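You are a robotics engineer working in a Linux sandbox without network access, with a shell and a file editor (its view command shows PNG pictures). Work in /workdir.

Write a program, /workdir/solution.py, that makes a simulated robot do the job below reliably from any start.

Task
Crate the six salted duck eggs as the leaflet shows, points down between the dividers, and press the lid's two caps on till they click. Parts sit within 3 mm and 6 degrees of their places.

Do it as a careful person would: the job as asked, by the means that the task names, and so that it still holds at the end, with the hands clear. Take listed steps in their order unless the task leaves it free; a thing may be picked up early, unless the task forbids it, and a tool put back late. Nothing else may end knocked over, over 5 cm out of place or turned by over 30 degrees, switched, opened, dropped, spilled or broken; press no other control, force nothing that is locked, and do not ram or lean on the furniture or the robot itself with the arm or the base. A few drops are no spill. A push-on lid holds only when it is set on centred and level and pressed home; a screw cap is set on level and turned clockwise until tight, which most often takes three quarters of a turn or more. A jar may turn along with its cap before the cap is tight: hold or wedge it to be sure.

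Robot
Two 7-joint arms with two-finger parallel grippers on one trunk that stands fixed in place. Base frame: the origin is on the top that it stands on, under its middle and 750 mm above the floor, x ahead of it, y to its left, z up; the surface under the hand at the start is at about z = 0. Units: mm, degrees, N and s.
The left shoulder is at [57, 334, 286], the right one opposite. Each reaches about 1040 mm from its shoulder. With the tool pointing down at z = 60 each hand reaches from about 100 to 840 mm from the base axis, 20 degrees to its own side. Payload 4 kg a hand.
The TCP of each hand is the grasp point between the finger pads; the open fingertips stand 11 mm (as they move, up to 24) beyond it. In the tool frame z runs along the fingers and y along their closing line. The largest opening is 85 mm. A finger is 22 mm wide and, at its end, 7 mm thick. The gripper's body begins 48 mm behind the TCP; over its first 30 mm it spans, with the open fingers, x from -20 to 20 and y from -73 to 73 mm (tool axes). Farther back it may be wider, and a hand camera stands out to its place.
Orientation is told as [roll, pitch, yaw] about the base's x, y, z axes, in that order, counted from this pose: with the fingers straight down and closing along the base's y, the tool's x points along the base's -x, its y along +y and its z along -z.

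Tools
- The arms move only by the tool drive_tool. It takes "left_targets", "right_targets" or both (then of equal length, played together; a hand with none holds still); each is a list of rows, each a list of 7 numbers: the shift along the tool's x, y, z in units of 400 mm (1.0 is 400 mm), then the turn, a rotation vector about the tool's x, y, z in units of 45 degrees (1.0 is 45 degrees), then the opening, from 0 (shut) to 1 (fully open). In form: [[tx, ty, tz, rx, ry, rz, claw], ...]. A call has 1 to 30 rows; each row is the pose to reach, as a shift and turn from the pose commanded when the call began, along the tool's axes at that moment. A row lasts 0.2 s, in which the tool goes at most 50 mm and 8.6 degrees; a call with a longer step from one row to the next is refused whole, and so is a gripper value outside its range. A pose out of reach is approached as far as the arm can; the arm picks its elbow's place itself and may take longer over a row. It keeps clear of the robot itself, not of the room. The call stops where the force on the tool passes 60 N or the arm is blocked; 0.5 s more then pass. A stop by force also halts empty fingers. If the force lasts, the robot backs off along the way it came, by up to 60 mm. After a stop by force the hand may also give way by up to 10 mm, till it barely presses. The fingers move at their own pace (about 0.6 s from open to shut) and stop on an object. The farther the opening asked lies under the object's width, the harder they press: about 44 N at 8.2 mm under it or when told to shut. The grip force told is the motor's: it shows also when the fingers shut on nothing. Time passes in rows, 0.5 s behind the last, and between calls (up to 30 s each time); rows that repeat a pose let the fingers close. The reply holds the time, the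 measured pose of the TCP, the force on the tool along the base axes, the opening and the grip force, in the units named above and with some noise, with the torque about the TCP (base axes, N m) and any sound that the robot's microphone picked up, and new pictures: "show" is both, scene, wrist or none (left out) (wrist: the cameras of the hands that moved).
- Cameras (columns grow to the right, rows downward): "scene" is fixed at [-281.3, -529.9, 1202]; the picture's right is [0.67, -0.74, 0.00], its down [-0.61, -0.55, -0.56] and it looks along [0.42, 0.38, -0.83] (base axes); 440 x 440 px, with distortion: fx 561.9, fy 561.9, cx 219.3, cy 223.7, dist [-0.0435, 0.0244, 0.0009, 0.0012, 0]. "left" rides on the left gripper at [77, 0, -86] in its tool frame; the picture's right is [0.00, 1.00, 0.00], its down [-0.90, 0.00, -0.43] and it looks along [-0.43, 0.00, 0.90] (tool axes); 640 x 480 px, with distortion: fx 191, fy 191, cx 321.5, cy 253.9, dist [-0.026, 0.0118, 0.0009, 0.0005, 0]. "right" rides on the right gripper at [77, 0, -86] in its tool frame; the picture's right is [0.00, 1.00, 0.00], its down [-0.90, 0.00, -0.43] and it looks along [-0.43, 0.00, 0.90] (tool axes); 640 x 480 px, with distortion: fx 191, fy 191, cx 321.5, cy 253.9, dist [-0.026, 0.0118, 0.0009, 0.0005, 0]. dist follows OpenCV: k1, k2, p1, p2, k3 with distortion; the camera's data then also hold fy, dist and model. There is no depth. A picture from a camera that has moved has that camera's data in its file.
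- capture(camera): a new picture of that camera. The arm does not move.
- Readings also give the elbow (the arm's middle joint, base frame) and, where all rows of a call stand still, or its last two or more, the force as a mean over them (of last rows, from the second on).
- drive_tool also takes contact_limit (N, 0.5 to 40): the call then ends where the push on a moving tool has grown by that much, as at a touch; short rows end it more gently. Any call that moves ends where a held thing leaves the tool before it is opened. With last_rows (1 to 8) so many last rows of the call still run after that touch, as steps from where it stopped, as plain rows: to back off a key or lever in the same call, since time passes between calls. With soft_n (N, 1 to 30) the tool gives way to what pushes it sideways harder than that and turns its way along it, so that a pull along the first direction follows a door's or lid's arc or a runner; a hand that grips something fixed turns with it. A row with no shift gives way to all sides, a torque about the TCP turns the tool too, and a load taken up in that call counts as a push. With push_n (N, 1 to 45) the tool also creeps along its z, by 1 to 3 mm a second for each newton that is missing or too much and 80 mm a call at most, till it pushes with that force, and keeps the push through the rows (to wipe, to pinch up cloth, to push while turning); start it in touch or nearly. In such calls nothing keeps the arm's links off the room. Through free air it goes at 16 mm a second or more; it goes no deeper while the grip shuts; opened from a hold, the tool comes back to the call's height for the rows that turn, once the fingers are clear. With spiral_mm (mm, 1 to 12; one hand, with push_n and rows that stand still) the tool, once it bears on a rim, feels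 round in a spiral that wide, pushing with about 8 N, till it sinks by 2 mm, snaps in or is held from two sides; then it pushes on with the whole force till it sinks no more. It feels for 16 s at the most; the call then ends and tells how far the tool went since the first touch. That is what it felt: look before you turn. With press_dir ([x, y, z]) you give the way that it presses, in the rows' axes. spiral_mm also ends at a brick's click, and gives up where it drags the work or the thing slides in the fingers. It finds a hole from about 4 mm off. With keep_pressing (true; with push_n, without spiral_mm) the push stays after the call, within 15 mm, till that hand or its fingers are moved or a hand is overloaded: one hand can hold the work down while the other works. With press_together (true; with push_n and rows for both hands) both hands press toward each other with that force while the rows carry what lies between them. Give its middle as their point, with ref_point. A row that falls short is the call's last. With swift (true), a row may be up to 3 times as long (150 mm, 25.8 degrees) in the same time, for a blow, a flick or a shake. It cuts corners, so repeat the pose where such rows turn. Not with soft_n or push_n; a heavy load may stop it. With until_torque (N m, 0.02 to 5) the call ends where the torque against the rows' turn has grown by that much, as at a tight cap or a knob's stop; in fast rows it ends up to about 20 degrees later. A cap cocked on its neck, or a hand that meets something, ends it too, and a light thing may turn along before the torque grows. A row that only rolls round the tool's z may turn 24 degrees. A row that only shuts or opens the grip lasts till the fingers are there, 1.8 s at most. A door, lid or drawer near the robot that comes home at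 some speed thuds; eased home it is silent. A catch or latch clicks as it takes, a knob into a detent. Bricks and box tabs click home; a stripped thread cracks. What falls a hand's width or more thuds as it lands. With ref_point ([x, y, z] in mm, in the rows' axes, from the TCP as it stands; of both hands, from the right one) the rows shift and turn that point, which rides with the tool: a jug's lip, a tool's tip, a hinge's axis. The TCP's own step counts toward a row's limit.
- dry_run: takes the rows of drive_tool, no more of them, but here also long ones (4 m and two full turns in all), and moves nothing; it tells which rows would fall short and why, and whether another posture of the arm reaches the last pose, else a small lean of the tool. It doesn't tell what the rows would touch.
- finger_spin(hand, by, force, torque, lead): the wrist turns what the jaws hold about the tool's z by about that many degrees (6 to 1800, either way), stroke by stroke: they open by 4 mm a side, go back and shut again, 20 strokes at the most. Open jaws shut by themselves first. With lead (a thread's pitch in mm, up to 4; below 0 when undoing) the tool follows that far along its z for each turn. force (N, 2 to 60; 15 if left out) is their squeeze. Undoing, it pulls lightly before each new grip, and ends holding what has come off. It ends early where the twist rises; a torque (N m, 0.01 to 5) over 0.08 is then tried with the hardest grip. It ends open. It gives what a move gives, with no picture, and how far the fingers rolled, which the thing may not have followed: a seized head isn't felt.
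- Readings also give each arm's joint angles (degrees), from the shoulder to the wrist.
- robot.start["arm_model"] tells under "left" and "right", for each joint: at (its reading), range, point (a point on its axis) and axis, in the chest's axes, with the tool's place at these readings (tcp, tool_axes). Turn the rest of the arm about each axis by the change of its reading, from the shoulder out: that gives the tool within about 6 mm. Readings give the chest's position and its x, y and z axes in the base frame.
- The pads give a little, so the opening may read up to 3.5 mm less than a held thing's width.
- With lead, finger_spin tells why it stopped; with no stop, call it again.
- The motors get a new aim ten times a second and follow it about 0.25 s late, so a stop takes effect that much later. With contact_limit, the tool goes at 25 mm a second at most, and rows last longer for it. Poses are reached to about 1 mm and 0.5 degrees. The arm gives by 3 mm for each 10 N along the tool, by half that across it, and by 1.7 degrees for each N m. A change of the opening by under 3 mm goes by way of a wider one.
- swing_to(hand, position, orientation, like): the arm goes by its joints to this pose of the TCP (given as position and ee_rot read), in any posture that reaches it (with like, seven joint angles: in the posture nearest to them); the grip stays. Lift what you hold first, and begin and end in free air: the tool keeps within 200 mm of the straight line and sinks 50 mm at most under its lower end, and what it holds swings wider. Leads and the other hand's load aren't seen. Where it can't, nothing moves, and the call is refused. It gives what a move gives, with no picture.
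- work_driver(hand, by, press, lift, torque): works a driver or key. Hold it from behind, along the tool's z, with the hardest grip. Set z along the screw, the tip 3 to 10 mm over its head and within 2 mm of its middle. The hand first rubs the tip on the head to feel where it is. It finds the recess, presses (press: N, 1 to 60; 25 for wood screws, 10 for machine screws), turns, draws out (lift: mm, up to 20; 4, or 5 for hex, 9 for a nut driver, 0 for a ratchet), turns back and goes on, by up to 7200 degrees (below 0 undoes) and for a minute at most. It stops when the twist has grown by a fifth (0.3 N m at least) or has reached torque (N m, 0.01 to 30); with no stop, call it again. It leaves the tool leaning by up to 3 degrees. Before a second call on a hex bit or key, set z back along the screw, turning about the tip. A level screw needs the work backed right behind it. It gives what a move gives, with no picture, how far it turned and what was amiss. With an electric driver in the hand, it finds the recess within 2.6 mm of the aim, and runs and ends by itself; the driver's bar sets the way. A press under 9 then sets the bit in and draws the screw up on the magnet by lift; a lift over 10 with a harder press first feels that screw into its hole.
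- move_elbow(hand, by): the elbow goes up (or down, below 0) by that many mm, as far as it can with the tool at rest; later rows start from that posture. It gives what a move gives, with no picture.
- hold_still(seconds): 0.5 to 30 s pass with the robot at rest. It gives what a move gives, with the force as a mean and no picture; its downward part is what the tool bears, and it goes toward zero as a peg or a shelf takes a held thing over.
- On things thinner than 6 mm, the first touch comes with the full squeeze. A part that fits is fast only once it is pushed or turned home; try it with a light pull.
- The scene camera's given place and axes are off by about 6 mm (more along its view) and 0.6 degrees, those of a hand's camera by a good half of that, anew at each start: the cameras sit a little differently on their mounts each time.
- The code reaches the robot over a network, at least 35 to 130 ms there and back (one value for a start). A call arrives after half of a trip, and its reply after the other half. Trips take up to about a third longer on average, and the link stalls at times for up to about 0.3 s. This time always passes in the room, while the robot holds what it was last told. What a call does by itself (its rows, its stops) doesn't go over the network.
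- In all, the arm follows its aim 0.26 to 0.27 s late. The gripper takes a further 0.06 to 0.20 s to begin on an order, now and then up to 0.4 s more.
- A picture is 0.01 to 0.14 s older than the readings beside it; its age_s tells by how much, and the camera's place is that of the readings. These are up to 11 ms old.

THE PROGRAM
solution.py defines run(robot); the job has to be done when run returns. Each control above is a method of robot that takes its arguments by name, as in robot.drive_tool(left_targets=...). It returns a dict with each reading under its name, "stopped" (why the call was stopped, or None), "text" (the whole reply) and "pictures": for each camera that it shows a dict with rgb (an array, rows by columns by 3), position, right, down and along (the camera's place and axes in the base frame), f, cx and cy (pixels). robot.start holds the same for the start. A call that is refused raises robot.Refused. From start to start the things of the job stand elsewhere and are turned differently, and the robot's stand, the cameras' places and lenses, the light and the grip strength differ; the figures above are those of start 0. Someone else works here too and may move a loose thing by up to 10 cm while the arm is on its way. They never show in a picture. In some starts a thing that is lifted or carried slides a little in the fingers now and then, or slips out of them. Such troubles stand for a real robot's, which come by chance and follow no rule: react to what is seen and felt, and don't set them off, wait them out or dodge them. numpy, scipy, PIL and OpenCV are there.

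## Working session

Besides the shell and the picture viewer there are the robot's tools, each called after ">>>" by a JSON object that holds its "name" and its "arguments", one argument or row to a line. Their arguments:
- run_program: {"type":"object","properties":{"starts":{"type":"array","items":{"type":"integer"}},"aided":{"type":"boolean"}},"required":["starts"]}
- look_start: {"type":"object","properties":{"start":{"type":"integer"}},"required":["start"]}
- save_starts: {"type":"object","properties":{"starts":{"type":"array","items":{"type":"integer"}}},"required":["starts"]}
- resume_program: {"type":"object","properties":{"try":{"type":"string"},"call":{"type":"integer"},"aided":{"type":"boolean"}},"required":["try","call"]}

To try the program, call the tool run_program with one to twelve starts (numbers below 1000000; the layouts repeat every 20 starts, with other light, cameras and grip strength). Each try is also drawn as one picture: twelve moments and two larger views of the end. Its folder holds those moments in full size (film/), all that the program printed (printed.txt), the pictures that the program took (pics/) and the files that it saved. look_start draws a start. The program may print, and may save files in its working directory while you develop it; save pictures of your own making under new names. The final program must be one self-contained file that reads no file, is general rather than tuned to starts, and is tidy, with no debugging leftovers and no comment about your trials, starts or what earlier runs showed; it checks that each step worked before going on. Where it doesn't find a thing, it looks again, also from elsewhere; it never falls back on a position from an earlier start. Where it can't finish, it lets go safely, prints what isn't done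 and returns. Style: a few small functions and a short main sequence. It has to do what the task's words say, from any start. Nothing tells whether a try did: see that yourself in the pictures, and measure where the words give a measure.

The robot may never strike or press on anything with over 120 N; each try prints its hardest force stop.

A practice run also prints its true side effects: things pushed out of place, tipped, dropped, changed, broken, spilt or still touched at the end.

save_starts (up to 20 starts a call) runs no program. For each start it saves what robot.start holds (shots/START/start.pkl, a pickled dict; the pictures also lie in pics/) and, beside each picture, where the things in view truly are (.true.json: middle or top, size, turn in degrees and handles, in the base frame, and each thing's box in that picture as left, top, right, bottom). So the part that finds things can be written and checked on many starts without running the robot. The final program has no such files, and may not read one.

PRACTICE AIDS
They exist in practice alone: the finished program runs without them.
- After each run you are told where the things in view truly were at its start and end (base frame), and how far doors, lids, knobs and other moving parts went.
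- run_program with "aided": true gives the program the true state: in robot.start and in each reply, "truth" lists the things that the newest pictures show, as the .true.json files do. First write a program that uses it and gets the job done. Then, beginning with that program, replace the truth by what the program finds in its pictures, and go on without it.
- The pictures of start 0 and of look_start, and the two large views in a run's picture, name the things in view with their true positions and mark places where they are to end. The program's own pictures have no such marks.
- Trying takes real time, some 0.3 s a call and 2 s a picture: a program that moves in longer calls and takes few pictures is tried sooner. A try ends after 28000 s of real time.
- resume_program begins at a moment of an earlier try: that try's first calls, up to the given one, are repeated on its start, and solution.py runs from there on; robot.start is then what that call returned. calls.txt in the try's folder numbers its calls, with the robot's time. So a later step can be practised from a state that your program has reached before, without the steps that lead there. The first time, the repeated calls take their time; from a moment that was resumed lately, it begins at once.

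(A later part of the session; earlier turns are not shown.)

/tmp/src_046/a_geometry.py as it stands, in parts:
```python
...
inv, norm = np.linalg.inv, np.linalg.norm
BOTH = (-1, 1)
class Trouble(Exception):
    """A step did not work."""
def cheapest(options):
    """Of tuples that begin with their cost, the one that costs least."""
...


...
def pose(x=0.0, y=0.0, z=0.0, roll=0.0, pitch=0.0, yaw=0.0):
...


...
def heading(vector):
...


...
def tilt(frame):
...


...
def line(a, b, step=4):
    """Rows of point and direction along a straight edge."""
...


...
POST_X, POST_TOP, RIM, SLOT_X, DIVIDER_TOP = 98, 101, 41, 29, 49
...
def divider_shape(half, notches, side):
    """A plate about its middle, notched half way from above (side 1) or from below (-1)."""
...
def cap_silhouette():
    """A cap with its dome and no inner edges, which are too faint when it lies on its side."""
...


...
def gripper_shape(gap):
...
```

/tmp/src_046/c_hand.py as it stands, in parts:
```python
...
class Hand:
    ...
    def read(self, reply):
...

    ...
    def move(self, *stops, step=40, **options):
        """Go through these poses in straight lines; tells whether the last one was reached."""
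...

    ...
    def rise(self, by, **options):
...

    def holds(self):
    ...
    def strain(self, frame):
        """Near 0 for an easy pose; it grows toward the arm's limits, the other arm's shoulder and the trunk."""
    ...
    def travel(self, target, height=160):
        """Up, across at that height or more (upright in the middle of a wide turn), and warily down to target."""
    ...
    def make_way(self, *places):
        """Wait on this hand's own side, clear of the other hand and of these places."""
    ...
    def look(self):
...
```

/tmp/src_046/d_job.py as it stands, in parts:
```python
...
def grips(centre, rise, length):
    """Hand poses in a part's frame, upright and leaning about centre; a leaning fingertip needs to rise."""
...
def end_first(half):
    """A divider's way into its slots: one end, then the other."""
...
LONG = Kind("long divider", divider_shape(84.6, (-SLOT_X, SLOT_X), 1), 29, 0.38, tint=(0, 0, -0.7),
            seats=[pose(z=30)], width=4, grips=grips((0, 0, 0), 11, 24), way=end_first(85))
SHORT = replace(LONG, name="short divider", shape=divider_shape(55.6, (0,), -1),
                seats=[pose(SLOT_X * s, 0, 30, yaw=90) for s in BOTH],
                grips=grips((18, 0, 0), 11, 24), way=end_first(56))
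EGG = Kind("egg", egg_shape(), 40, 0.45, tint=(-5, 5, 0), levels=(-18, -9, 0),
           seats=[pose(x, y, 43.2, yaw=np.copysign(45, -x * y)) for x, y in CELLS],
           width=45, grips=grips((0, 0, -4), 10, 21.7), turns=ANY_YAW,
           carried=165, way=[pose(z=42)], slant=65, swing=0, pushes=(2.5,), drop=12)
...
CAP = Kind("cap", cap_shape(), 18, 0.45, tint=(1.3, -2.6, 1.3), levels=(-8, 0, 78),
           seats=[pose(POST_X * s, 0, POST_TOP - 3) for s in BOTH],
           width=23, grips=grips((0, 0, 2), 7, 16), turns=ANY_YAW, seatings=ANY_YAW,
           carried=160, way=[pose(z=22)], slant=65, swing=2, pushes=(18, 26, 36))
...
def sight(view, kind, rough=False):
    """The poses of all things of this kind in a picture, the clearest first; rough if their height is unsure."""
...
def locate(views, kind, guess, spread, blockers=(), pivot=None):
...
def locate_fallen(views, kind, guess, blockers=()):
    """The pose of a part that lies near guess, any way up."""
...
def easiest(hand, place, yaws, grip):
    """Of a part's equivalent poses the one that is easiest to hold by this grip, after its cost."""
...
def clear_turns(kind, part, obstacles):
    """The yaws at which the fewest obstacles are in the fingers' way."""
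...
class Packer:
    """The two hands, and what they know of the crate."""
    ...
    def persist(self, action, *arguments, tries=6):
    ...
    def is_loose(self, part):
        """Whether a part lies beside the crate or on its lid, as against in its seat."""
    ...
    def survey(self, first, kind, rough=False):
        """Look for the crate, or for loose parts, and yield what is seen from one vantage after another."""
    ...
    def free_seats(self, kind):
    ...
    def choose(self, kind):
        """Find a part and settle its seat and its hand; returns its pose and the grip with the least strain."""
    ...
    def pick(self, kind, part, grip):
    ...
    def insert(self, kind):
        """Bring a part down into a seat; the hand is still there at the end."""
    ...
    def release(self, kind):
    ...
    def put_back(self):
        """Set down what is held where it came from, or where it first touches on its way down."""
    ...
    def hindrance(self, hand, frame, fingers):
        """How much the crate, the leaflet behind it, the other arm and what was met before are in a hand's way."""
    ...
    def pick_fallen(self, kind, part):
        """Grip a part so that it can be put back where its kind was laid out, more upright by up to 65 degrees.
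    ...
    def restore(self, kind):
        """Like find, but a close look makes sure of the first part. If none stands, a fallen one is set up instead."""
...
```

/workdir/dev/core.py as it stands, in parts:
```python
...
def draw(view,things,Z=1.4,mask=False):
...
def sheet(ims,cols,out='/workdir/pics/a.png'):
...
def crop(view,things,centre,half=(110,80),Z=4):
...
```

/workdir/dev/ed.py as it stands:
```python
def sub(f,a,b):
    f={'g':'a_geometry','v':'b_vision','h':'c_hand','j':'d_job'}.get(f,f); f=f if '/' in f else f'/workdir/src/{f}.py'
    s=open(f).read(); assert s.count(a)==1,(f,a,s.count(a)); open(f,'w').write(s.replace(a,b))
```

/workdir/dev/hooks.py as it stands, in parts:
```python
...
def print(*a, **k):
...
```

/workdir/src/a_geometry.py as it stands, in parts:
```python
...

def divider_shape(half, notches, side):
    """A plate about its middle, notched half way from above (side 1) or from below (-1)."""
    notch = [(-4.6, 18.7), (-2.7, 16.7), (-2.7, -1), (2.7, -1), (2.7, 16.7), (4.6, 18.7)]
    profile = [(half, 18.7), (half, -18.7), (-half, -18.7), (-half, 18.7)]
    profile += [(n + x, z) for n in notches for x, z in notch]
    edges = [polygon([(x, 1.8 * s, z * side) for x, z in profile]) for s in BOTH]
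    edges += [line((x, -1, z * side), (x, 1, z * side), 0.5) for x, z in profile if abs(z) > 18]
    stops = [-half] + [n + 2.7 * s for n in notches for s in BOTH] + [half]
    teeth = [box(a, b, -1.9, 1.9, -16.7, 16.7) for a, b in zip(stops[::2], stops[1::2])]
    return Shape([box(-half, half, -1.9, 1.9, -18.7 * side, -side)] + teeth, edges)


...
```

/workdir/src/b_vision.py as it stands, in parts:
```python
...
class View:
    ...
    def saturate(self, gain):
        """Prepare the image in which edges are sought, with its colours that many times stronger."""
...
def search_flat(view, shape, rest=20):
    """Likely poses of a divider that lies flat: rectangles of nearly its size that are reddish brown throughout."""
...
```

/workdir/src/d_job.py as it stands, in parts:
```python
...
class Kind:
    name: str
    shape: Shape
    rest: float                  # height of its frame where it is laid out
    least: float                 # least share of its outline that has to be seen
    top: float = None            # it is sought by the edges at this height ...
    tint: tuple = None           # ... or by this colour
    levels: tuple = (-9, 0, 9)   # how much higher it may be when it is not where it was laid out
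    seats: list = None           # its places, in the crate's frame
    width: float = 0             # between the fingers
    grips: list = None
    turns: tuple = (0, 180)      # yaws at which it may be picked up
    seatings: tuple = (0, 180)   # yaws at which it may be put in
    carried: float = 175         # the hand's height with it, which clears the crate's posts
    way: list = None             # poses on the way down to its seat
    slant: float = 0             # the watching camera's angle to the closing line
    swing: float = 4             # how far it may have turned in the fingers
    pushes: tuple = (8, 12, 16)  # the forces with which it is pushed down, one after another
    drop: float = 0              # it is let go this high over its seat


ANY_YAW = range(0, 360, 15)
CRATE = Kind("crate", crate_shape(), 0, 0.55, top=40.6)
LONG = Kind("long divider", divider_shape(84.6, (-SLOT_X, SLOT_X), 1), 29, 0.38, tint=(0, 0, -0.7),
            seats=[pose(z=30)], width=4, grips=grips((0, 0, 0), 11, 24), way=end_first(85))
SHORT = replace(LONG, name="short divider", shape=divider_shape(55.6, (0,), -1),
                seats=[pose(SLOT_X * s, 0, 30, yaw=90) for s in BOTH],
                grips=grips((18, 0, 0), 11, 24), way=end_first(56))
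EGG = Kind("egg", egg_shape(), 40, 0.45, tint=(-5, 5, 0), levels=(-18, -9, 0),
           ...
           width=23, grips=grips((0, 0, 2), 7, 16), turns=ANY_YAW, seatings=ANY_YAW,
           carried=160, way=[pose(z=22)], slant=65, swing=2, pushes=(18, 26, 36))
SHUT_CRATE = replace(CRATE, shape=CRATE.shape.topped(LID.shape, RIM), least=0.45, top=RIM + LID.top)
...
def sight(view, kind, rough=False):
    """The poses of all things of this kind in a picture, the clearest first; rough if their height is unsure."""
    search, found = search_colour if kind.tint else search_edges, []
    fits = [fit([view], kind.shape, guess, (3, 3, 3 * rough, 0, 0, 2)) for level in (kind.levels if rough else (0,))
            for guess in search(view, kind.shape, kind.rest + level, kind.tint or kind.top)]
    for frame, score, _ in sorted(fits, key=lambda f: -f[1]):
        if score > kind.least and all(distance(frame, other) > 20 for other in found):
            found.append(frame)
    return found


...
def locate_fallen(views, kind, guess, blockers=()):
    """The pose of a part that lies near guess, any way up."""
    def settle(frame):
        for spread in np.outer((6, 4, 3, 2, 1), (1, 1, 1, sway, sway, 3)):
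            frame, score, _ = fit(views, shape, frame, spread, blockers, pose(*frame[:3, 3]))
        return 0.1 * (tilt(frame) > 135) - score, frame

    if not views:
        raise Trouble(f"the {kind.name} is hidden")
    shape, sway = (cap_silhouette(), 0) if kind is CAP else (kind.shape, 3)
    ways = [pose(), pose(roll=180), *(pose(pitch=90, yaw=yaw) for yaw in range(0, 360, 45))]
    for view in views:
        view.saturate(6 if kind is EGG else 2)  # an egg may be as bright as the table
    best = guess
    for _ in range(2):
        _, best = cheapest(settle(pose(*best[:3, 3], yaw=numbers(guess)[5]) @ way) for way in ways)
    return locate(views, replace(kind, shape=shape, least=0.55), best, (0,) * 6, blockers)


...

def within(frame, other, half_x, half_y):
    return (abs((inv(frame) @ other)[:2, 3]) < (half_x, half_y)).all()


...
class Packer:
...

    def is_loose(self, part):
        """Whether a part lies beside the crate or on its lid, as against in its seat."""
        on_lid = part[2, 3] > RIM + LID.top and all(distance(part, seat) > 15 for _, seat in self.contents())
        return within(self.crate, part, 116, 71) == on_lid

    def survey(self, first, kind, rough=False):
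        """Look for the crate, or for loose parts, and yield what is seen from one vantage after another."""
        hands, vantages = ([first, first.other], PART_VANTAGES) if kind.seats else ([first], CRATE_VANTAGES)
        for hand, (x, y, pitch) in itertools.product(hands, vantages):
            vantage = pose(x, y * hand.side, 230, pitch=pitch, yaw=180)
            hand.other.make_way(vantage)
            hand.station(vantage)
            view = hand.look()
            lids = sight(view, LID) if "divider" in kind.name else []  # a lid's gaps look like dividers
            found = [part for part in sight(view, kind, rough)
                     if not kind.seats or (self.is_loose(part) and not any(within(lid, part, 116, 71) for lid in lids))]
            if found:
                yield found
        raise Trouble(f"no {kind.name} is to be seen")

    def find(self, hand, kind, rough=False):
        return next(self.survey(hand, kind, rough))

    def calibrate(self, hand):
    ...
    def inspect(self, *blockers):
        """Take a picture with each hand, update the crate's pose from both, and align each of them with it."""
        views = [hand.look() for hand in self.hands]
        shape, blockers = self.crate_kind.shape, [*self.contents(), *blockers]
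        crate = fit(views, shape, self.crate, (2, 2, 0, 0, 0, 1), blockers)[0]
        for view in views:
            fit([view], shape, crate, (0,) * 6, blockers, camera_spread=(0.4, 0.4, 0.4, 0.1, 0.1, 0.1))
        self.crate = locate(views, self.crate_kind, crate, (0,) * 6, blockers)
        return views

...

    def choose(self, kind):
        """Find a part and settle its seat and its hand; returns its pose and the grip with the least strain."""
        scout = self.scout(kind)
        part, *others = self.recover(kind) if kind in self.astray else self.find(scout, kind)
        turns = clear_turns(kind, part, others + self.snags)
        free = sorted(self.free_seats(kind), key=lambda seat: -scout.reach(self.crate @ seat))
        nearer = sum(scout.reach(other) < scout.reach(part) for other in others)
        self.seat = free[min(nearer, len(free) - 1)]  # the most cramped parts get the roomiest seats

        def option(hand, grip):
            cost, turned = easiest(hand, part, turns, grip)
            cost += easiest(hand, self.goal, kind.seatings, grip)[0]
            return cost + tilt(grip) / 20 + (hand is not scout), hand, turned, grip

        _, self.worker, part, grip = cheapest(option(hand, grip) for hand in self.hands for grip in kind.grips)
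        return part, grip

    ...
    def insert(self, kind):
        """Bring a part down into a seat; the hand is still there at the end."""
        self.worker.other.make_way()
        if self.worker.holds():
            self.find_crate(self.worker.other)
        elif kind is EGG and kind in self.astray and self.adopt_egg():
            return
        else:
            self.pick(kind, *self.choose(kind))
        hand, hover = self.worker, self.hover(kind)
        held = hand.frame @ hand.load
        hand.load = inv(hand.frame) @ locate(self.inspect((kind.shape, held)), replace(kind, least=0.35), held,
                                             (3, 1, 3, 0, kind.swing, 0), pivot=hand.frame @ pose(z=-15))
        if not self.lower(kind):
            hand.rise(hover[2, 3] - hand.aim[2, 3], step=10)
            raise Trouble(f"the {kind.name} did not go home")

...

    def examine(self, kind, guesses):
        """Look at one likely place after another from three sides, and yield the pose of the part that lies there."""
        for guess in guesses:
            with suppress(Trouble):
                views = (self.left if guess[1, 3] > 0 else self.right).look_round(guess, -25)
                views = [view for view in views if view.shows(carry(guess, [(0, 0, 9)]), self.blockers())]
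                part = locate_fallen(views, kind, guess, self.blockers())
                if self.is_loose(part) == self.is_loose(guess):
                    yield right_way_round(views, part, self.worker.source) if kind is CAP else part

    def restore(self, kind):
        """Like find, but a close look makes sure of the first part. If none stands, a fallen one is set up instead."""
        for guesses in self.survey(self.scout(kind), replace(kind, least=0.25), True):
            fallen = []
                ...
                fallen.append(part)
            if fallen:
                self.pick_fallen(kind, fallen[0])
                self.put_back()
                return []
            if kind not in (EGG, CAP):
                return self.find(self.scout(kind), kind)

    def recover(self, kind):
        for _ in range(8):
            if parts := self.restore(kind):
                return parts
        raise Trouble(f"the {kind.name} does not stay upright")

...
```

```bash
cd /workdir && python3 - <<'E'
import glob,re
seen=set()
for f in sorted(glob.glob('runs/*/log.txt')):
    tg={}; kind=''
    for l in open(f):
        if '=====' in l: kind=l.split('=====')[1].strip()
        m=re.match(r'(\d+) drive ([lr]) ([\d.]+) (\{.*?\}) (\[.*?\]) .* g ([-\d.]+) ([-\d.]+)',l)
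        if not m: continue
        h=m.group(2); t=float(m.group(3)); p=eval(m.group(5)); gap=float(m.group(6)); F=float(m.group(7))
        if 'left the tool' in l and h in tg:
            t0,p0=tg[h]; key=(f.split('_')[1],kind)
            if key not in seen: print(f.split('/')[1],kind,'dt %.1f'%(t-t0),'dz %.0f'%(p[2]-p0[2]),'dxy %.0f'%(((p[0]-p0[0])**2+(p[1]-p0[1])**2)**.5))
            seen.add(key)
        if F>4 and gap>1.5: tg.setdefault(h,(t,p))
        else: tg.pop(h,None)
E
```

```text
031_start46 cap dt 2.3 dz -21 dxy 2
```

```bash
cd /workdir && python3 - <<'E'
import glob,re
seen=set()
for f in sorted(glob.glob('runs/*/log.txt')):
    tg={}; kind=''
    for l in open(f):
        if '=====' in l: kind=l.split('=====')[1].strip()
        m=re.match(r'(\d+) drive ([lr]) ([\d.]+) (\{.*?\})? ?(\[.*?\]) .* g ([-\d.]+) ([-\d.]+)',l)
        if not m: continue
        h=m.group(2); t=float(m.group(3)); p=eval(m.group(5)); gap=float(m.group(6)); F=float(m.group(7))
        if 'left the tool' in l and h in tg:
            t0,p0=tg[h]; key=(f.split('_')[1],kind)
            if key not in seen: print(f.split('/')[1],kind,'dt %.1f'%(t-t0),'dz %.0f'%(p[2]-p0[2]),'dxy %.0f'%(((p[0]-p0[0])**2+(p[1]-p0[1])**2)**.5))
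            seen.add(key)
        if F>4 and gap>1.5: tg.setdefault(h,(t,p))
        else: tg.pop(h,None)
E
```

```text
011_start3 salted duck egg cost 0.03 [ 0.   0.  28.2  0.   0.   0. ] dt 3.4 dz 106 dxy 114
012_start11 salted duck egg cost 0.02 [ 0.   0.  28.2  0.   0.   0. ] dt 1.3 dz 13 dxy 1
012_start11 salted duck egg cost 0.08 [ 0.   0.  28.2  0.   0.   0. ] dt 1.4 dz 19 dxy 2
012_start5 salted duck egg cost 2.50 [10.8  0.  30.3  0.  30.   0. ] dt 1.2 dz 11 dxy 1
014_start9 egg dt 92.0 dz 136 dxy 185
016_start11 egg dt 7.8 dz 105 dxy 258
017_start7 egg dt 2.0 dz 41 dxy 1
020_start3 short divider dt 2.1 dz 40 dxy 1
022_start0 egg dt 2.1 dz 40 dxy 1
022_start12 egg dt 3.9 dz 112 dxy 132
023_start0 cap dt 5.4 dz 142 dxy 191
025_start49 egg dt 3.6 dz 117 dxy 128
030_start46 long divider dt 2.2 dz 40 dxy 1
030_start46 egg dt 2.3 dz 40 dxy 0
031_start46 cap dt 17.3 dz 51 dxy 75
033_start100 egg dt 2.1 dz 40 dxy 0
033_start102 short divider dt 2.0 dz 41 dxy 0
033_start103 cap dt 5.6 dz 138 dxy 334
034_start114 egg dt 3.6 dz 119 dxy 188
034_start114 cap dt 5.4 dz 152 dxy 200
034_start116 egg dt 2.2 dz 41 dxy 1
034_start117 cap dt 3.7 dz 139 dxy 97
034_start130 egg dt 3.5 dz 117 dxy 130
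035_start130 short divider dt 4.2 dz 130 dxy 47
041_start111 long divider dt 2.0 dz 41 dxy 1
042_start104 egg dt 3.7 dz 154 dxy 18
042_start108 cap dt 10.7 dz 83 dxy 201
042_start115 egg dt 2.5 dz 40 dxy 0
043_start210 egg dt 5.4 dz 112 dxy 153
044_start113  dt 2.2 dz 40 dxy 1
```

```bash
cd /workdir && python3 - <<'E'
exec(open('dev/ed.py').read())
sub('g','''def divider_shape(half, notches, side):
    """A plate about its middle, notched half way from above (side 1) or from below (-1)."""''','''def divider_shape(half, notches, side, stress=0):
    """A plate about its middle, notched half way from above (side 1) or from below (-1).
    With stress the notches count that many times more, which tells its top from its bottom."""''')
sub('g','''    stops = [-half] + [n + 2.7 * s for n in notches for s in BOTH] + [half]
''','''    stops = [-half] + [n + 2.7 * s for n in notches for s in BOTH] + [half]
    edges += stress * [line((x, 1.8 * s, -side), (x, 1.8 * s, 16.7 * side)) for x in stops[1:-1] for s in BOTH]
''')
import subprocess; print(subprocess.getoutput("grep -n 'class Kind\|^def locate_fallen\|^def sight' src/*.py"))
sub('j','''    drop: float = 0              # it is let go this high over its seat
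''','''    drop: float = 0              # it is let go this high over its seat
    plate: bool = False          # whether it lies flat when it has fallen
    fallen: Shape = None         # the shape that is fitted then
''')
sub('j','''width=4, grips=grips((0, 0, 0), 11, 24), way=end_first(85))''','''width=4, grips=grips((0, 0, 0), 11, 24), way=end_first(85),
            plate=True, fallen=divider_shape(84.6, (-SLOT_X, SLOT_X), 1, stress=3))''')
sub('j','''way=end_first(56))''','''way=end_first(56), fallen=divider_shape(55.6, (0,), -1, stress=3))''')
sub('j','''pushes=(18, 26, 36))''','''pushes=(18, 26, 36), fallen=cap_silhouette())''')
sub('j','''            found.append(frame)
    return found
''','''            found.append(frame)
    return search_flat(view, kind.shape) + found if rough and kind.plate else found
''')
sub('j','''    shape, sway = (cap_silhouette(), 0) if kind is CAP else (kind.shape, 3)
    ways = [pose(), pose(roll=180), *(pose(pitch=90, yaw=yaw) for yaw in range(0, 360, 45))]
    for view in views:
        view.saturate(6 if kind is EGG else 2)  # an egg may be as bright as the table
''','''    shape, sway = kind.fallen or kind.shape, 0 if kind is CAP else 3
    ways = [pose(), pose(roll=180), *(pose(pitch=90, yaw=yaw) for yaw in range(0, 360, 45))]
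    if kind.plate:
        ways = [pose(roll=roll) for roll in (0, -110, -70, 70, 110)]
    for view in views:
        view.saturate(6 if kind is EGG or kind.plate else 2)  # these may be as bright as what they lie on
''')
sub('j','least=0.55), best','least=0.5 if kind.plate else 0.55), best')
sub('j','''    def is_loose(self, part):
        """Whether a part lies beside the crate or on its lid, as against in its seat."""
''','''    def is_loose(self, kind, part):
        """Whether a part lies beside the crate, on its lid or flat, as against in its seat."""
''')
sub('j','''116, 71) == on_lid''','''116, 71) == on_lid or (kind.plate and tilt(part) > 45)''')
sub('j','''if "divider" in kind.name else []''','''if kind.plate else []''')
sub('j','''            found = [part for part in sight(view, kind, rough)
                     if not kind.seats or (self.is_loose(part) and not any(within(lid, part, 116, 71) for lid in lids))]
            if found:
                yield found
        raise Trouble(f"no {kind.name} is to be seen")

    def find(self, hand, kind, rough=False):
        return next(self.survey(hand, kind, rough))
''','''            found = [part for part in sight(view, kind, rough) if not any(within(lid, part, 116, 71) for lid in lids)]
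            if found := [part for part in found if not kind.seats or self.is_loose(kind, part)]:
                yield found

    def find(self, hand, kind, rough=False):
        for found in self.survey(hand, kind, rough):
            return found
        raise Trouble(f"no {kind.name} is to be seen")
''')
sub('j','''    def choose(self, kind):
        """Find a part and settle its seat and its hand; returns its pose and the grip with the least strain."""
        scout = self.scout(kind)
        part, *others = self.recover(kind) if kind in self.astray else self.find(scout, kind)
        turns = clear_turns(kind, part, others + self.snags)
''','''    def choose(self, kind, part, *others):
        """Settle a part's seat and its hand; returns its pose and the grip with the least strain."""
        scout, turns = self.scout(kind), clear_turns(kind, part, [*others, *self.snags])
''')
sub('j','''        else:
            self.pick(kind, *self.choose(kind))
''','''        elif parts := self.seek(kind):
            self.pick(kind, *self.choose(kind, *parts))
        if kind.plate and self.worker.gap > 20:
            self.hand_over(kind)
''')
sub('j','''self.is_loose(part) == self.is_loose(guess)''','''self.is_loose(kind, part) == self.is_loose(kind, guess)''')
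sub('j','''        """Like find, but a close look makes sure of the first part. If none stands, a fallen one is set up instead."""''',
'''        """Like find, but a close look makes sure of the first part. If none stands, a fallen one is picked up."""''')
sub('j','''                self.pick_fallen(kind, fallen[0])
                self.put_back()
                return []
            if kind not in (EGG, CAP):
                return self.find(self.scout(kind), kind)

    def recover(self, kind):
        for _ in range(8):
            if parts := self.restore(kind):
                return parts
        raise''','''                (self.pick_flat if kind.plate and tilt(fallen[0]) > 35 else self.pick_fallen)(kind, fallen[0])
                return []
        return self.find(self.scout(kind), kind)

    def seek(self, kind):
        """The poses of the loose parts that stand, after setting one up if need be; none if a flat one is in hand."""
        if kind not in self.astray:
            with suppress(Trouble):
                return self.find(self.scout(kind), kind)
        for _ in range(8):
            parts = self.restore(kind)
            if parts or kind.plate:
                return parts
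            self.put_back()
        raise''')
sub('j','''    def examine(self, kind, guesses):''','''    def pick_flat(self, kind, part):
        """Take a divider that lies flat by its edges, 60 mm from where the other hand is to take it."""
        def option(hand, face, turn, slant):
            turned = part @ pose(yaw=face)
            fall = heading(turned[2, :0:-1])
            roll = (fall + np.copysign(90, fall)) / 2
            grip = pose(kind.grips[0][0, 3] - 60, roll=-roll) @ pose(pitch=slant, yaw=turn)
            grip = grip @ pose(z=17.5 - abs(fall - roll) / 3 + abs(slant) / 6)
            cost = easiest(hand, turned, (0,), grip)[0] + self.hindrance(hand, turned @ grip, fingers)
            return cost + meeting(hand, grip, kind.grips[0])[0] + abs(slant) / 15, hand, turned, grip

        fingers = gripper_shape(58)
        ways = itertools.product(self.hands, kind.turns, kind.turns, range(-30, 40, 10))
        cost, self.worker, part, grip = cheapest(itertools.starmap(option, ways))
        if cost > 40:
            raise Trouble(f"the {kind.name} cannot be gripped as it lies")
        self.pick(replace(kind, width=37, least=0), part, grip)

    def hand_over(self, kind):
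        """Pass a divider that is held by its edges to the other hand, which takes it by its faces."""
        giver, taker = self.worker, self.worker.other
        self.seat = self.free_seats(kind)[0]
        grip = min(kind.grips, key=lambda g: easiest(taker, self.goal, kind.seatings, g)[0] + tilt(g) / 20)
        part = meeting(giver, inv(giver.load), grip)[1]
        giver.travel(part @ inv(giver.load))
        taker.opening = kind.width + 20
        taker.travel(part @ grip @ pose(z=60))
        part = locate_fallen([hand.look() for hand in self.hands], kind, part)
        taker.load, taker.source = inv(grip), self.nests[kind]
        if taker.move(part @ grip @ pose(z=35), part @ grip, step=5, contact_limit=4):
            taker.grip(kind.width - 9)
        self.worker = taker if taker.holds() else giver
        idle = self.worker.other
        idle.grip(idle.gap + 20)
        idle.move(idle.aim @ pose(z=70), step=10)
        if idle is taker:
            raise Trouble(f"the {kind.name} did not change hands")

    def examine(self, kind, guesses):''')
sub('j','''        part = locate_fallen([hand.look() for hand in self.hands], kind, part)
''','''        views = [hand.look() for hand in self.hands]
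        for spread in np.outer((3, 2, 1), (1, 1, 1, 3, 3, 1)):
            part = locate(views, replace(kind, least=0.2), part, spread, pivot=giver.frame @ pose(z=-18))
''')
sub('j','''def within(frame''','''def meeting(hand, edge_grip, face_grip):
    """Where a divider is best passed from this hand to the other, each leaning in from its side, after the cost."""
    def option(x, y, yaw):
        place = pose(x, y, 200, roll=45 * side, yaw=yaw + 90 * (side - hand.side))
        return hand.strain(place @ edge_grip) + hand.other.strain(place @ face_grip) + abs(yaw) / 100, place

    side = np.sign(edge_grip[1, 2])
    return cheapest(itertools.starmap(option, itertools.product((340, 400), (0,), range(-45, 50, 15))))


def within(frame''')
E
cat > dev/x_res.py <<'E'

def run(robot):
    p = Packer(robot)
    for hand in p.hands: hand.rise(60)
    for hand in p.hands: hand.make_way()
    for hand in p.hands: p.persist(p.calibrate, hand)
    p.packed.append((LONG, LONG.seats[0]))
    T = [t for t in SPY[0].truth if t["name"] == "short divider"]
    p.packed += [(SHORT, s) for s in SHORT.seats if any(norm((p.crate @ s)[:3, 3] - t["centre"]) < 5 for t in T)]
    p.astray.append(SHORT); p.nests[SHORT] = pose(250, -229, 29, yaw=90)
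    p.insert(SHORT); p.release(SHORT)
E
cat dev/L; dev/B dev/x_res.py
```

```text
src/d_job.py:18:class Kind:
src/d_job.py:60:def sight(view, kind, rough=False):
src/d_job.py:78:def locate_fallen(views, kind, guess, blockers=()):
#!/bin/bash
sed -n "/^$2 /,/^$3 /p" /workdir/runs/$1/log.txt | sed -E "${J:-s/ j \[[^]]*\]//}" | sed -E 's/stops so far: [0-9]+, the hardest at [0-9]+ N//; s/; the commanded pose is now the measured one//' | sed -E "s,\{.contact_limit.: ([0-9.]+)\},cl\1,; s,stopped in row,row," | cut -c1-${W:-170} | grep -v -E "capture|INHAND|${X:-zzz}"<stdin>:10: SyntaxWarning: invalid escape sequence '\|'
```

>>> {"name": "resume_program", "arguments": {
  "try": "046_start5227",
  "call": 96,
  "aided": true
}}

```text
start 5227: the program crashed; ended at 332 s after 43 calls; force stops 0; side effects: asin short1 is still touched; picture: runs/047_start5227/film.png
truly, at the start (base frame, mm): egg crate middle [291.0, 10.0, 51.0], turned -73.0 degrees; salted duck egg middle [268.0, 314.0, 40.0], turned -87.0 degrees; salted duck egg middle [272.0, 214.0, 40.0], turned -87.0 degrees; salted duck egg middle [353.0, 317.0, 40.0], turned -87.0 degrees; salted duck egg middle [357.0, 217.0, 40.0], turned -87.0 degrees; salted duck egg middle [438.0, 321.0, 40.0], turned -87.0 degrees; salted duck egg middle [442.0, 221.0, 40.0], turned -87.0 degrees; long divider middle [305.0, -255.0, 29.0], turned -90.0 degrees; short divider middle [250.0, -229.0, 29.0], turned 0.0 degrees; short divider middle [250.0, -361.0, 29.0], turned 0.0 degrees; slatted lid middle [450.0, -295.0, 43.0], turned -90.0 degrees; post cap middle [300.0, -380.0, 18.0], turned -90.0 degrees; post cap middle [345.0, -405.0, 18.0], turned -90.0 degrees; crate parts board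 middle [380.0, -295.0, 15.0], turned -90.0 degrees; egg crate leaflet middle [650.0, 22.0, 133.0], turned -90.0 degrees; egg board middle [370.0, 268.0, 15.0], turned -88.0 degrees
truly, at the end (base frame, mm): egg crate middle [291.0, 8.0, 51.0], turned -73.0 degrees; salted duck egg middle [268.0, 314.0, 40.0], turned -87.0 degrees; salted duck egg middle [272.0, 214.0, 40.0], turned -87.0 degrees; salted duck egg middle [353.0, 317.0, 40.0], turned -87.0 degrees; salted duck egg middle [357.0, 217.0, 40.0], turned -87.0 degrees; salted duck egg middle [438.0, 321.0, 40.0], turned -87.0 degrees; salted duck egg middle [442.0, 221.0, 40.0], turned -87.0 degrees; long divider middle [291.0, 9.0, 30.0], turned 107.0 degrees; short divider middle [283.0, 36.0, 30.0], turned 107.0 degrees; short divider middle [272.0, -342.0, 17.0], turned -179.0 degrees; slatted lid middle [451.0, -295.0, 43.0], turned -90.0 degrees; post cap middle [302.0, -380.0, 18.0], turned -90.0 degrees; post cap middle [346.0, -405.0, 18.0], turned -90.0 degrees; crate parts board middle [381.0, -295.0, 15.0], turned -90.0 degrees; egg board middle [370.0, 268.0, 15.0], turned -88.0 degrees; egg crate leaflet middle [650.0, 22.0, 133.0], turned -90.0 degrees
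Traceback (most recent call last):
  File "solution.py", line 1176, in run
    _run(SPY[0])
    ~~~~^^^^^^^^
  File "solution.py", line 1101, in run
    p.insert(SHORT); p.release(SHORT)
    ~~~~~~~~^^^^^^^
  File "solution.py", line 869, in insert
    elif parts := self.seek(kind):
                  ~~~~~~~~~^^^^^^
  File "solution.py", line 1025, in seek
    parts = self.restore(kind)
  File "solution.py", line 1015, in restore
    (self.pick_flat if kind.plate and tilt(fallen[0]) > 35 else self.pick_fallen)(kind, fallen[0])
    ~~~~~~~~~~~~~~~~~~~~~~~~~~~~~~~~~~~~~~~~~~~~~~~~~~~~~~~~~~~~~~~~~~~~~~~~~~~~~^^^^^^^^^^^^^^^^^
  File "solution.py", line 971, in pick_flat
    self.pick(replace(kind, width=37, least=0), part, grip)
    ~~~~~~~~~^^^^^^^^^^^^^^^^^^^^^^^^^^^^^^^^^^^^^^^^^^^^^^
  File "solution.py", line 825, in pick
    raise Trouble(f"the fingers met something by the {kind.name}")
<run_path>.Trouble: the fingers met something by the short divider
```

```bash
cd /workdir && grep -v "capture" runs/047_start5227/log.txt | tail -7 | cut -c1-260; python3 - <<'E'
exec(open('/workdir/dev/core.py').read())
ns=sorted(int(f.split('/')[-1][1:4]) for f in glob.glob('/workdir/runs/047_*/v*.pkl'))[-4:]
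sheet([crop(view(47,n),[],(272,-342,17),(130,100),1.5) for n in ns],4,'/tmp/pv.png')
E
```

```text
    fit 3 [111   4  35] [ 272.5 -340.8   18.3  107.2    0.6   89. ] d [-0. -0. -0.  0.  0. -0.] score 0.53
40 drive r 325.3  [276.4, -299.3, 159.7] [61.8, 0.8, 88.9] F [-0.7, -0.6, 0.6] g 57.1 0.1 j [0, 48, -5, 97, -1, 95, -96]
41 drive r 329.7 {'contact_limit': 6} [274.7, -298.1, 69.7] [61.8, 0.8, 89.0] F [-0.3, -0.4, -0.1] g 57.1 0.1 j [0, 59, -4, 96, 0, 85, -96]
    fit 1 [111   4  35] [ 272.  -341.8   18.3 -107.2   -0.6  -91.4] d [ 1.   0.1 -0.4 -0.   0.4  0.1] score 0.38
43 drive r 331.6 {'contact_limit': 4} [276.2, -299.2, 55.0] [61.7, 0.8, 88.8] F [0.3, -0.4, 1.7] g 50.2 0.1 j [0, 61, -4, 96, 0, 84, -95] stopped in row 6 (right hand): TOUCH
      TRUE short divider (272.0, -342.0, 17.0) 111 -179.0 
      TRUE post cap (302.0, -380.0, 18.0) 0 0 
```

View /tmp/pv.png

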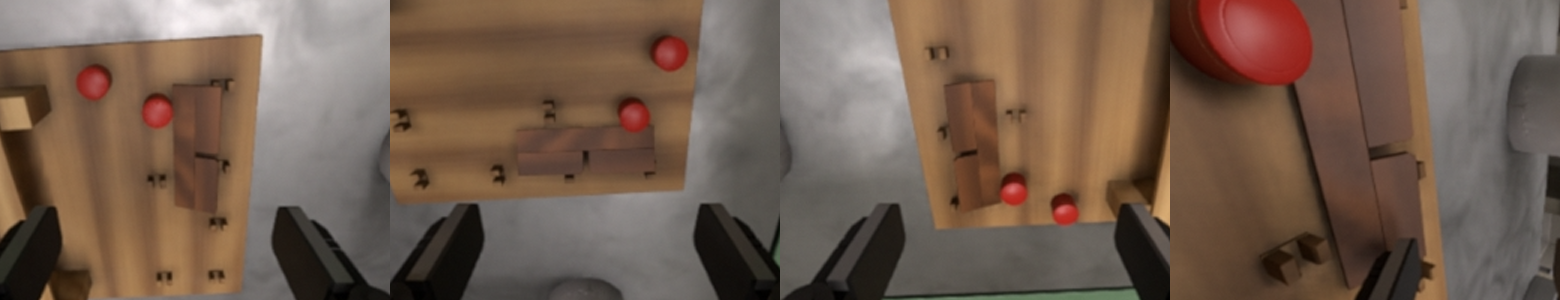

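```bash
cd /workdir && python3 - <<'E'
exec(open('dev/ed.py').read())
sub('j','turned[2, :0:-1]','turned[2, 2:0:-1]')
sub('dev/x_res.py','p.insert(SHORT); p.release(SHORT)','''try: p.persist(p.insert, SHORT, tries=3); p.release(SHORT)
    except Trouble as t: print(t)''')
E
dev/B dev/x_res.py
```

```text
(no output)
```

>>> {"name": "resume_program", "arguments": {
  "try": "046_start5227",
  "call": 96,
  "aided": true
}}

```text
start 5227: the program ran to its end; ended at 434 s after 91 calls; force stops 0; side effects: none; picture: runs/048_start5227/film.png
truly, at the start (base frame, mm): egg crate middle [291.0, 10.0, 51.0], turned -73.0 degrees; salted duck egg middle [268.0, 314.0, 40.0], turned -87.0 degrees; salted duck egg middle [272.0, 214.0, 40.0], turned -87.0 degrees; salted duck egg middle [353.0, 317.0, 40.0], turned -87.0 degrees; salted duck egg middle [357.0, 217.0, 40.0], turned -87.0 degrees; salted duck egg middle [438.0, 321.0, 40.0], turned -87.0 degrees; salted duck egg middle [442.0, 221.0, 40.0], turned -87.0 degrees; long divider middle [305.0, -255.0, 29.0], turned -90.0 degrees; short divider middle [250.0, -229.0, 29.0], turned 0.0 degrees; short divider middle [250.0, -361.0, 29.0], turned 0.0 degrees; slatted lid middle [450.0, -295.0, 43.0], turned -90.0 degrees; post cap middle [300.0, -380.0, 18.0], turned -90.0 degrees; post cap middle [345.0, -405.0, 18.0], turned -90.0 degrees; crate parts board middle [380.0, -295.0, 15.0], turned -90.0 degrees; egg crate leaflet middle [650.0, 22.0, 133.0], turned -90.0 degrees; egg board middle [370.0, 268.0, 15.0], turned -88.0 degrees
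truly, at the end (base frame, mm): egg crate middle [289.0, 9.0, 51.0], turned -73.0 degrees; salted duck egg middle [268.0, 314.0, 40.0], turned -87.0 degrees; salted duck egg middle [272.0, 214.0, 40.0], turned -87.0 degrees; salted duck egg middle [353.0, 317.0, 40.0], turned -87.0 degrees; salted duck egg middle [357.0, 217.0, 40.0], turned -87.0 degrees; salted duck egg middle [438.0, 321.0, 40.0], turned -87.0 degrees; salted duck egg middle [442.0, 221.0, 40.0], turned -87.0 degrees; long divider middle [290.0, 9.0, 30.0], turned 107.0 degrees; short divider middle [281.0, 36.0, 30.0], turned 107.0 degrees; short divider middle [299.0, -18.0, 30.0], turned -73.0 degrees; slatted lid middle [451.0, -295.0, 43.0], turned -90.0 degrees; post cap middle [309.0, -380.0, 18.0], turned -92.0 degrees; post cap middle [346.0, -405.0, 18.0], turned -90.0 degrees; egg board middle [370.0, 268.0, 15.0], turned -88.0 degrees; crate parts board middle [381.0, -295.0, 15.0], turned -90.0 degrees; egg crate leaflet middle [650.0, 22.0, 133.0], turned -90.0 degrees
```

```bash
cd /workdir && sed -n '/^40 /,$p' runs/048_start5227/log.txt | grep -v -E "capture|fit 3|INHAND|fit 1 \[217" | head -48 | cut -c1-250
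```

```text
40 drive r 324.1  [274.8, -383.5, 160.6] [8.9, 0.6, 88.7] F [-0.7, -0.9, 0.5] g 57.0 0.0 j [-10, 8, 1, 130, 2, 50, -81]
41 drive r 327.9 {'contact_limit': 6} [273.5, -382.8, 82.8] [9.0, 0.6, 88.9] F [-0.4, -0.6, 0.1] g 57.0 0.0 j [-11, 20, 0, 137, 4, 31, -83]
    fit 1 [111   4  35] [ 273.1 -342.3   18.7  107.5    0.5   89.5] d [-1.4  0.2  0.5 -0.   0.4 -0.1] score 0.50
43 drive r 330.3 {'contact_limit': 4} [275.6, -384.1, 53.0] [8.6, 0.2, 89.5] F [0.3, -0.4, 0.1] g 50.3 0.0 j [-11, 26, 0, 138, 4, 23, -83] stopped in row 8 (right hand): TOUCH
    PRINT Trying again: the fingers met something by the short divider
44 drive r 334.7  [299.4, -289.3, 229.2] [0.1, -11.7, -179.9] F [-0.3, 0.2, 0.7] g 50.3 0.0 j [0, 6, -8, 117, 0, 68, -7]
    fit 1 [220 129  73] [ 415.  -297.4    8.     0.     0.   -90. ] d [ 2.6 -4.9  0.   0.   0.   2.5] score 0.23
    fit 1 [220 129  73] [ 389.3 -294.8    8.     0.     0.   -90.1] d [-0.2 -0.7  0.   0.   0.  -0.1] score 0.26
    fit 1 [220 129  73] [ 415.  -266.6    8.     0.     0.   -90.3] d [-3.4 -2.5  0.   0.   0.  -0.3] score 0.19
    fit 1 [220 129  73] [ 415.  -316.8    8.     0.     0.   -90.1] d [-0.7 -2.5  0.   0.   0.  -0.1] score 0.19
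    fit 1 [111   4  35] [332.6 -96.8  28.    0.    0.   17.2] d [ 5.8  1.6 -1.   0.   0.   0.2] score 0.45
    fit 1 [111   4  35] [ 323.  -106.1   35.8    0.     0.    17.3] d [-6.3  3.3 -2.2  0.   0.   0.7] score 0.36
46 drive r 337.4  [380.3, -331.7, 200.4] [0.0, -0.3, -180.0] F [0.5, -0.9, -0.6] g 50.3 0.1 j [-5, 10, -5, 117, 1, 52, 0]
47 drive l 343.0  [255.7, 37.4, 150.8] [0.0, -0.2, 37.6] F [-0.7, -0.4, 0.3] g 85.5 0.1 j [38, 20, -23, 116, 11, 45, 74]
49 drive l 346.8  [290.2, 35.2, 150.8] [-0.2, -0.1, 127.7] F [0.3, -0.8, -0.5] g 85.5 0.0 j [52, 20, 0, 113, 0, 45, 0]
51 drive l 350.5  [295.1, 67.2, 149.9] [0.0, -0.2, -142.1] F [-0.1, 0.1, 0.7] g 85.5 0.0 j [66, 19, 23, 118, -10, 44, -74]
    fit 1 [111   4  35] [281.7  38.3  22.2   5.7  -6.3  16.8] d [  2.8 -15.4   2.2   5.7  -6.3   1.8] score 0.77
    fit 1 [111   4  35] [281.8  38.2  22.1   6.1  -6.3  17.2] d [-0.  -0.2  0.   0.5  0.   0.3] score 0.80
    fit 1 [111   4  35] [281.8  38.1  22.1   5.7  -6.3  17.1] d [ 0.  -0.1  0.  -0.4 -0.  -0. ] score 0.82
    fit 1 [111   4  35] [281.8  38.   22.1   5.6  -6.3  17.2] d [-0.  -0.  -0.  -0.1  0.   0. ] score 0.80
    fit 1 [111   4  35] [281.8  38.   22.1   5.6  -6.3  17.1] d [-0.  -0.   0.   0.  -0.  -0.1] score 0.79
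    fit 1 [111   4  35] [ 266.6   53.4   18.  -102.1   -9.4   15.7] d [-7.9  0.8  3.6  7.8  2.6 -9.1] score 0.20
    fit 1 [111   4  35] [ 265.8   52.7   19.7 -101.2   -9.3   17.5] d [-0.6 -1.8 -0.8  1.1 -1.8 -0.3] score 0.39
    fit 1 [111   4  35] [265.9  52.6  19.3 -98.1  -9.6  17.5] d [-0.   0.4 -0.1  3.1  0.1 -0.3] score 0.40
    fit 1 [111   4  35] [265.9  52.5  19.6 -98.2  -9.3  17.5] d [ 0.  -0.3 -0.1 -0.1 -0.1  0.3] score 0.40
    fit 1 [111   4  35] [265.9  52.5  19.6 -98.1  -9.2  17.4] d [-0.  -0.  -0.   0.1  0.1  0. ] score 0.40
    fit 1 [111   4  35] [270.1  53.6  18.2 -70.2  -5.8  16.4] d [-4.4  2.5  1.6 -0.  -3.3 -5. ] score 0.29
    fit 1 [111   4  35] [265.6  55.8  20.9 -80.9 -13.6  27. ] d [ -3.4  -1.8   4.2  -8.4 -12.4  -4. ] score 0.32
    fit 1 [111   4  35] [265.2  55.6  21.2 -81.8 -14.9  26.8] d [-0.4 -0.4  0.1 -1.   0.  -1.3] score 0.30
    fit 1 [111   4  35] [265.2  56.   21.  -82.  -14.7  26.3] d [ 0.1  0.3  0.4 -0.4  0.5  0.1] score 0.31
    fit 1 [111   4  35] [265.1  56.   21.  -82.1 -14.9  26.4] d [ 0.   0.   0.  -0.  -0.1 -0.1] score 0.30
    fit 1 [111   4  35] [269.   53.9  15.6  98.2 -12.8  14.2] d [-5.5 -3.2 -4.2 27.6 -5.  11.8] score 0.45
    fit 1 [111   4  35] [269.   54.   14.8 102.7 -13.6  13.9] d [-0.1 -0.7  0.   4.5 -0.2  0.9] score 0.44
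    fit 1 [111   4  35] [269.2  54.3  14.4 103.9 -13.9  14. ] d [ 0.1 -0.5 -0.2  1.2  0.2  0.3] score 0.43
    fit 1 [111   4  35] [269.2  54.3  14.2 103.8 -14.   14. ] d [ 0.  -0.2  0.  -0.1 -0.1  0. ] score 0.43
    fit 1 [111   4  35] [269.2  54.3  14.1 103.8 -14.   14. ] d [-0. -0.  0. -0.  0.  0.] score 0.44
    fit 1 [111   4  35] [272.3  53.3  19.  105.4  -1.   17.2] d [-2.4 -1.4 -1.  -4.6  2.4  0.2] score 0.40
    fit 1 [111   4  35] [268.1  53.   17.7 104.5 -11.   14.8] d [-4.1 -1.4 -0.6 -1.1  0.3 10.3] score 0.43
    fit 1 [111   4  35] [268.2  53.1  17.2 104.8 -11.7  14.5] d [ 0.  -0.6 -0.   0.3 -0.1  0.7] score 0.43
    fit 1 [111   4  35] [268.3  53.2  17.  104.6 -12.   14.5] d [ 0.  -0.2  0.  -0.2  0.   0.3] score 0.43
    fit 1 [111   4  35] [268.3  53.2  16.9 104.7 -11.9  14.4] d [ 0.1 -0.1  0.   0.1 -0.1 -0.1] score 0.43
    fit 1 [111   4  35] [282.7  37.3  22.2   2.8   2.8  17.7] d [ 0.6 -0.9  0.1  2.8  2.8  2.7] score 0.83
    fit 1 [111   4  35] [279.2  35.3  20.6  -0.2   9.9  18.2] d [-3.9 -1.  -1.8 -3.   7.2  0.2] score 0.70
    fit 1 [111   4  35] [278.9  36.6  20.7   3.9   8.9  18.1] d [ 0.2  1.4  0.2  4.1 -1.  -0. ] score 0.91
    fit 1 [111   4  35] [278.9  36.7  20.7   3.9   9.   18.1] d [ 0.   0.   0.  -0.   0.1 -0. ] score 0.82
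    fit 1 [111   4  35] [279.   36.6  20.7   3.9   9.   18.2] d [-0. -0.  0.  0.  0.  0.] score 0.82
    fit 1 [111   4  35] [288.2  55.3  26.3 -86.7 -13.6  21. ] d [ 10.6  -9.   12.7  24.2  -0.9 -14.8] score 0.45
    fit 1 [111   4  35] [286.   55.8  30.6 -91.8 -10.7  16.8] d [-0.8 -4.6  1.5 -5.9  4.3  2.7] score 0.47
```

```bash
cd /workdir && sed -n '/^60 /,$p' runs/048_start5227/log.txt | grep -v -E "capture|fit 3|fit 1 \[2[12]|TRUE (egg|post|salt|long|crate)" | head -44 | sed -E "s,\{.contact_limit.: ([0-9.]+)\},cl\1," | cut -c1-170; python3 - <<'E'
exec(open('/workdir/dev/core.py').read())
ns=sorted(int(f.split('/')[-1][1:4]) for f in glob.glob('/workdir/runs/048_*/v*.pkl'))[-7:-4]
sheet([draw(view(48,n),[],0.8) for n in ns],3,'/tmp/pv.png')
E
```

```text
60 drive r 374.3  [176.9, -640.0, 199.3] [-0.2, 0.3, 180.0] F [-0.4, 0.0, -0.1] g 85.2 0.0 j [-52, 11, 21, 116, -5, 53, 76]
61 drive l 378.8  [274.3, -298.3, 159.5] [-8.6, -0.2, -91.1] F [0.1, -0.1, 0.1] g 57.1 0.1 j [75, 61, 33, 35, -36, 92, -146]
62 drive l 382.6 cl6 [275.3, -298.2, 83.0] [-8.8, -0.5, -91.2] F [-0.2, 0.2, 0.1] g 57.1 0.1 j [76, 65, 31, 43, -36, 82, -142]
    fit 1 [111   4  35] [ 272.2 -340.5   18.6 -107.3   -0.5  -91. ] d [-0.3  0.1 -0.2  0.  -0.2 -0.1] score 0.62
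64 drive l 385.7 cl4 [275.2, -299.7, 33.2] [-8.7, -0.4, -91.1] F [-0.9, 0.6, 2.3] g 50.1 0.4 j [77, 68, 30, 44, -37, 77, -141]
      TRUE short divider (272.0, -342.0, 17.0) 111 -180.0 
    fit 1 [111   4  35] [ 272.1 -340.2   18.6 -107.3   -0.5  -90.9] d [-0.3  0.  -0.1  0.  -0.1 -0. ] score 0.64
66 drive l 387.1  [277.1, -299.7, 34.1] [-8.4, -0.4, -91.1] F [1.5, 1.1, 3.8] g 38.2 26.9 j [77, 68, 31, 44, -37, 77, -141]
      TRUE short divider (273.0, -342.0, 17.0) 110 -179.0 
      INHAND short divider [ 42.3  -0.7 -17.7] 110
67 drive l 389.5  [275.0, -299.3, 71.9] [-8.6, -0.4, -91.1] F [0.5, 0.1, 0.3] g 38.2 26.9 j [76, 65, 31, 43, -36, 81, -142]
      TRUE short divider (271.0, -342.0, 55.0) 110 -179.0 
      INHAND short divider [ 42.6  -0.6 -17.5] 110
68 drive l 394.7  [438.9, 14.2, 208.4] [53.9, 0.0, 179.9] F [-0.6, -0.3, -1.2] g 38.2 26.7 j [-18, 37, -41, 115, -57, 34, 35]
      TRUE short divider (396.0, 0.0, 198.0) 48 -91.0 
      INHAND short divider [ 42.9   0.  -17.7] 48
69 drive r 400.1  [381.4, -62.2, 261.3] [-45.1, 0.0, 180.0] F [-0.2, 0.3, -0.5] g 24.2 0.1 j [-4, 14, -16, 119, -54, 52, 26]
      TRUE short divider (396.0, 0.0, 197.0) 48 -91.0 
    fit 2 [111   4  35] [ 398.9    2.   199.   -45.8    2.  -177. ] d [ 1.1 -0.7 -2.2 -0.9 -0.7  3.6] score 0.47
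    fit 2 [111   4  35] [ 398.8    2.   199.   -45.5    2.  -177. ] d [ 0.1  0.  -0.   0.3  0.  -0. ] score 0.49
    fit 2 [111   4  35] [ 398.9    2.   199.   -45.7    2.1 -176.9] d [-0.1 -0.   0.  -0.2  0.   0.1] score 0.47
72 drive r 403.9 cl4 [382.2, -15.7, 214.0] [-45.6, 2.1, -176.9] F [0.0, 0.6, -0.6] g 24.2 0.0 j [0, 22, -20, 121, -62, 41, 36]
73 drive r 405.3  [383.2, -17.2, 213.0] [-45.8, 1.6, -177.5] F [0.2, -3.1, 0.5] g 4.4 28.6 j [0, 22, -20, 121, -62, 41, 36]
      TRUE short divider (397.0, 0.0, 197.0) 47 -87.0 
      INHAND short divider [-14.1   0.2 -23.3] 47
74 drive l 406.5  [438.8, 14.3, 208.0] [53.7, -0.1, -179.9] F [0.0, -0.4, 0.0] g 58.4 0.0 j [-18, 36, -40, 115, -57, 34, 35]
      TRUE short divider (396.0, 1.0, 199.0) 46 -85.0 
75 drive l 408.7  [439.5, 70.8, 249.1] [53.7, -0.1, -179.9] F [0.1, 0.4, -0.6] g 58.4 0.0 j [-26, 29, -38, 113, -51, 47, 31]
76 drive l 411.1  [381.2, 330.4, 202.4] [0.2, -0.1, -179.7] F [0.5, 0.5, 0.3] g 58.4 0.1 j [-15, 10, -17, 116, 3, 53, -4]
77 drive r 414.3  [281.1, -24.0, 175.3] [0.0, 4.0, -162.8] F [0.0, -0.2, -0.5] g 4.2 28.4 j [56, 16, 0, 113, 3, 46, -40]
      TRUE short divider (296.0, -20.0, 153.0) 5 -73.0 
      INHAND short divider [-13.8   0.6 -23.3] 5
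78 drive r 417.9 cl6 [281.1, -23.4, 101.5] [0.1, 4.0, -162.8] F [0.5, 0.3, -0.4] g 4.2 28.4 j [56, 25, 1, 119, 3, 32, -42]
      TRUE short divider (296.0, -19.0, 80.0) 5 -73.0 
      INHAND short divider [-14.    0.2 -22.5] 5
79 drive l 420.5  [231.2, 217.5, 214.3] [-0.3, 0.3, 174.7] F [0.0, 0.2, -0.6] g 10.3 0.1 j [-1, -7, -30, 131, -4, 55, -20]
80 drive l 421.6  [232.2, 160.7, 176.7] [-0.2, 0.0, 174.8] F [-0.6, -1.0, -0.5] g 10.3 0.1 j [5, 4, -40, 131, 4, 45, -43]
    fit 2 [220 130 101] [291.2   8.9   0.    0.    0.  -72.7] d [0.  0.  0.  0.  0.  0.1] score 0.78
    fit 2 [220 130 101] [291.2   8.9   0.    0.    0.  -72.7] d [-0. -0.  0.  0.  0.  0.] score 0.86
    fit 2 [111   4  35] [ 296.9  -18.6   79.6    0.1    4.6 -162.8] d [ 3.1  0.   1.  -0.   0.6 -0. ] score 0.59
    held right [-14.9   0.  -23.   -0.    0.6  -0. ]
83 drive r 423.1  [284.1, -23.5, 94.9] [-0.2, 3.3, -162.8] F [0.2, 1.2, -0.7] g 4.2 28.1 j [55, 26, 0, 119, 3, 31, -40]
      TRUE short divider (299.0, -19.0, 73.0) 4 -73.0 
      INHAND short divider [-14.3   0.2 -22.8] 4
```

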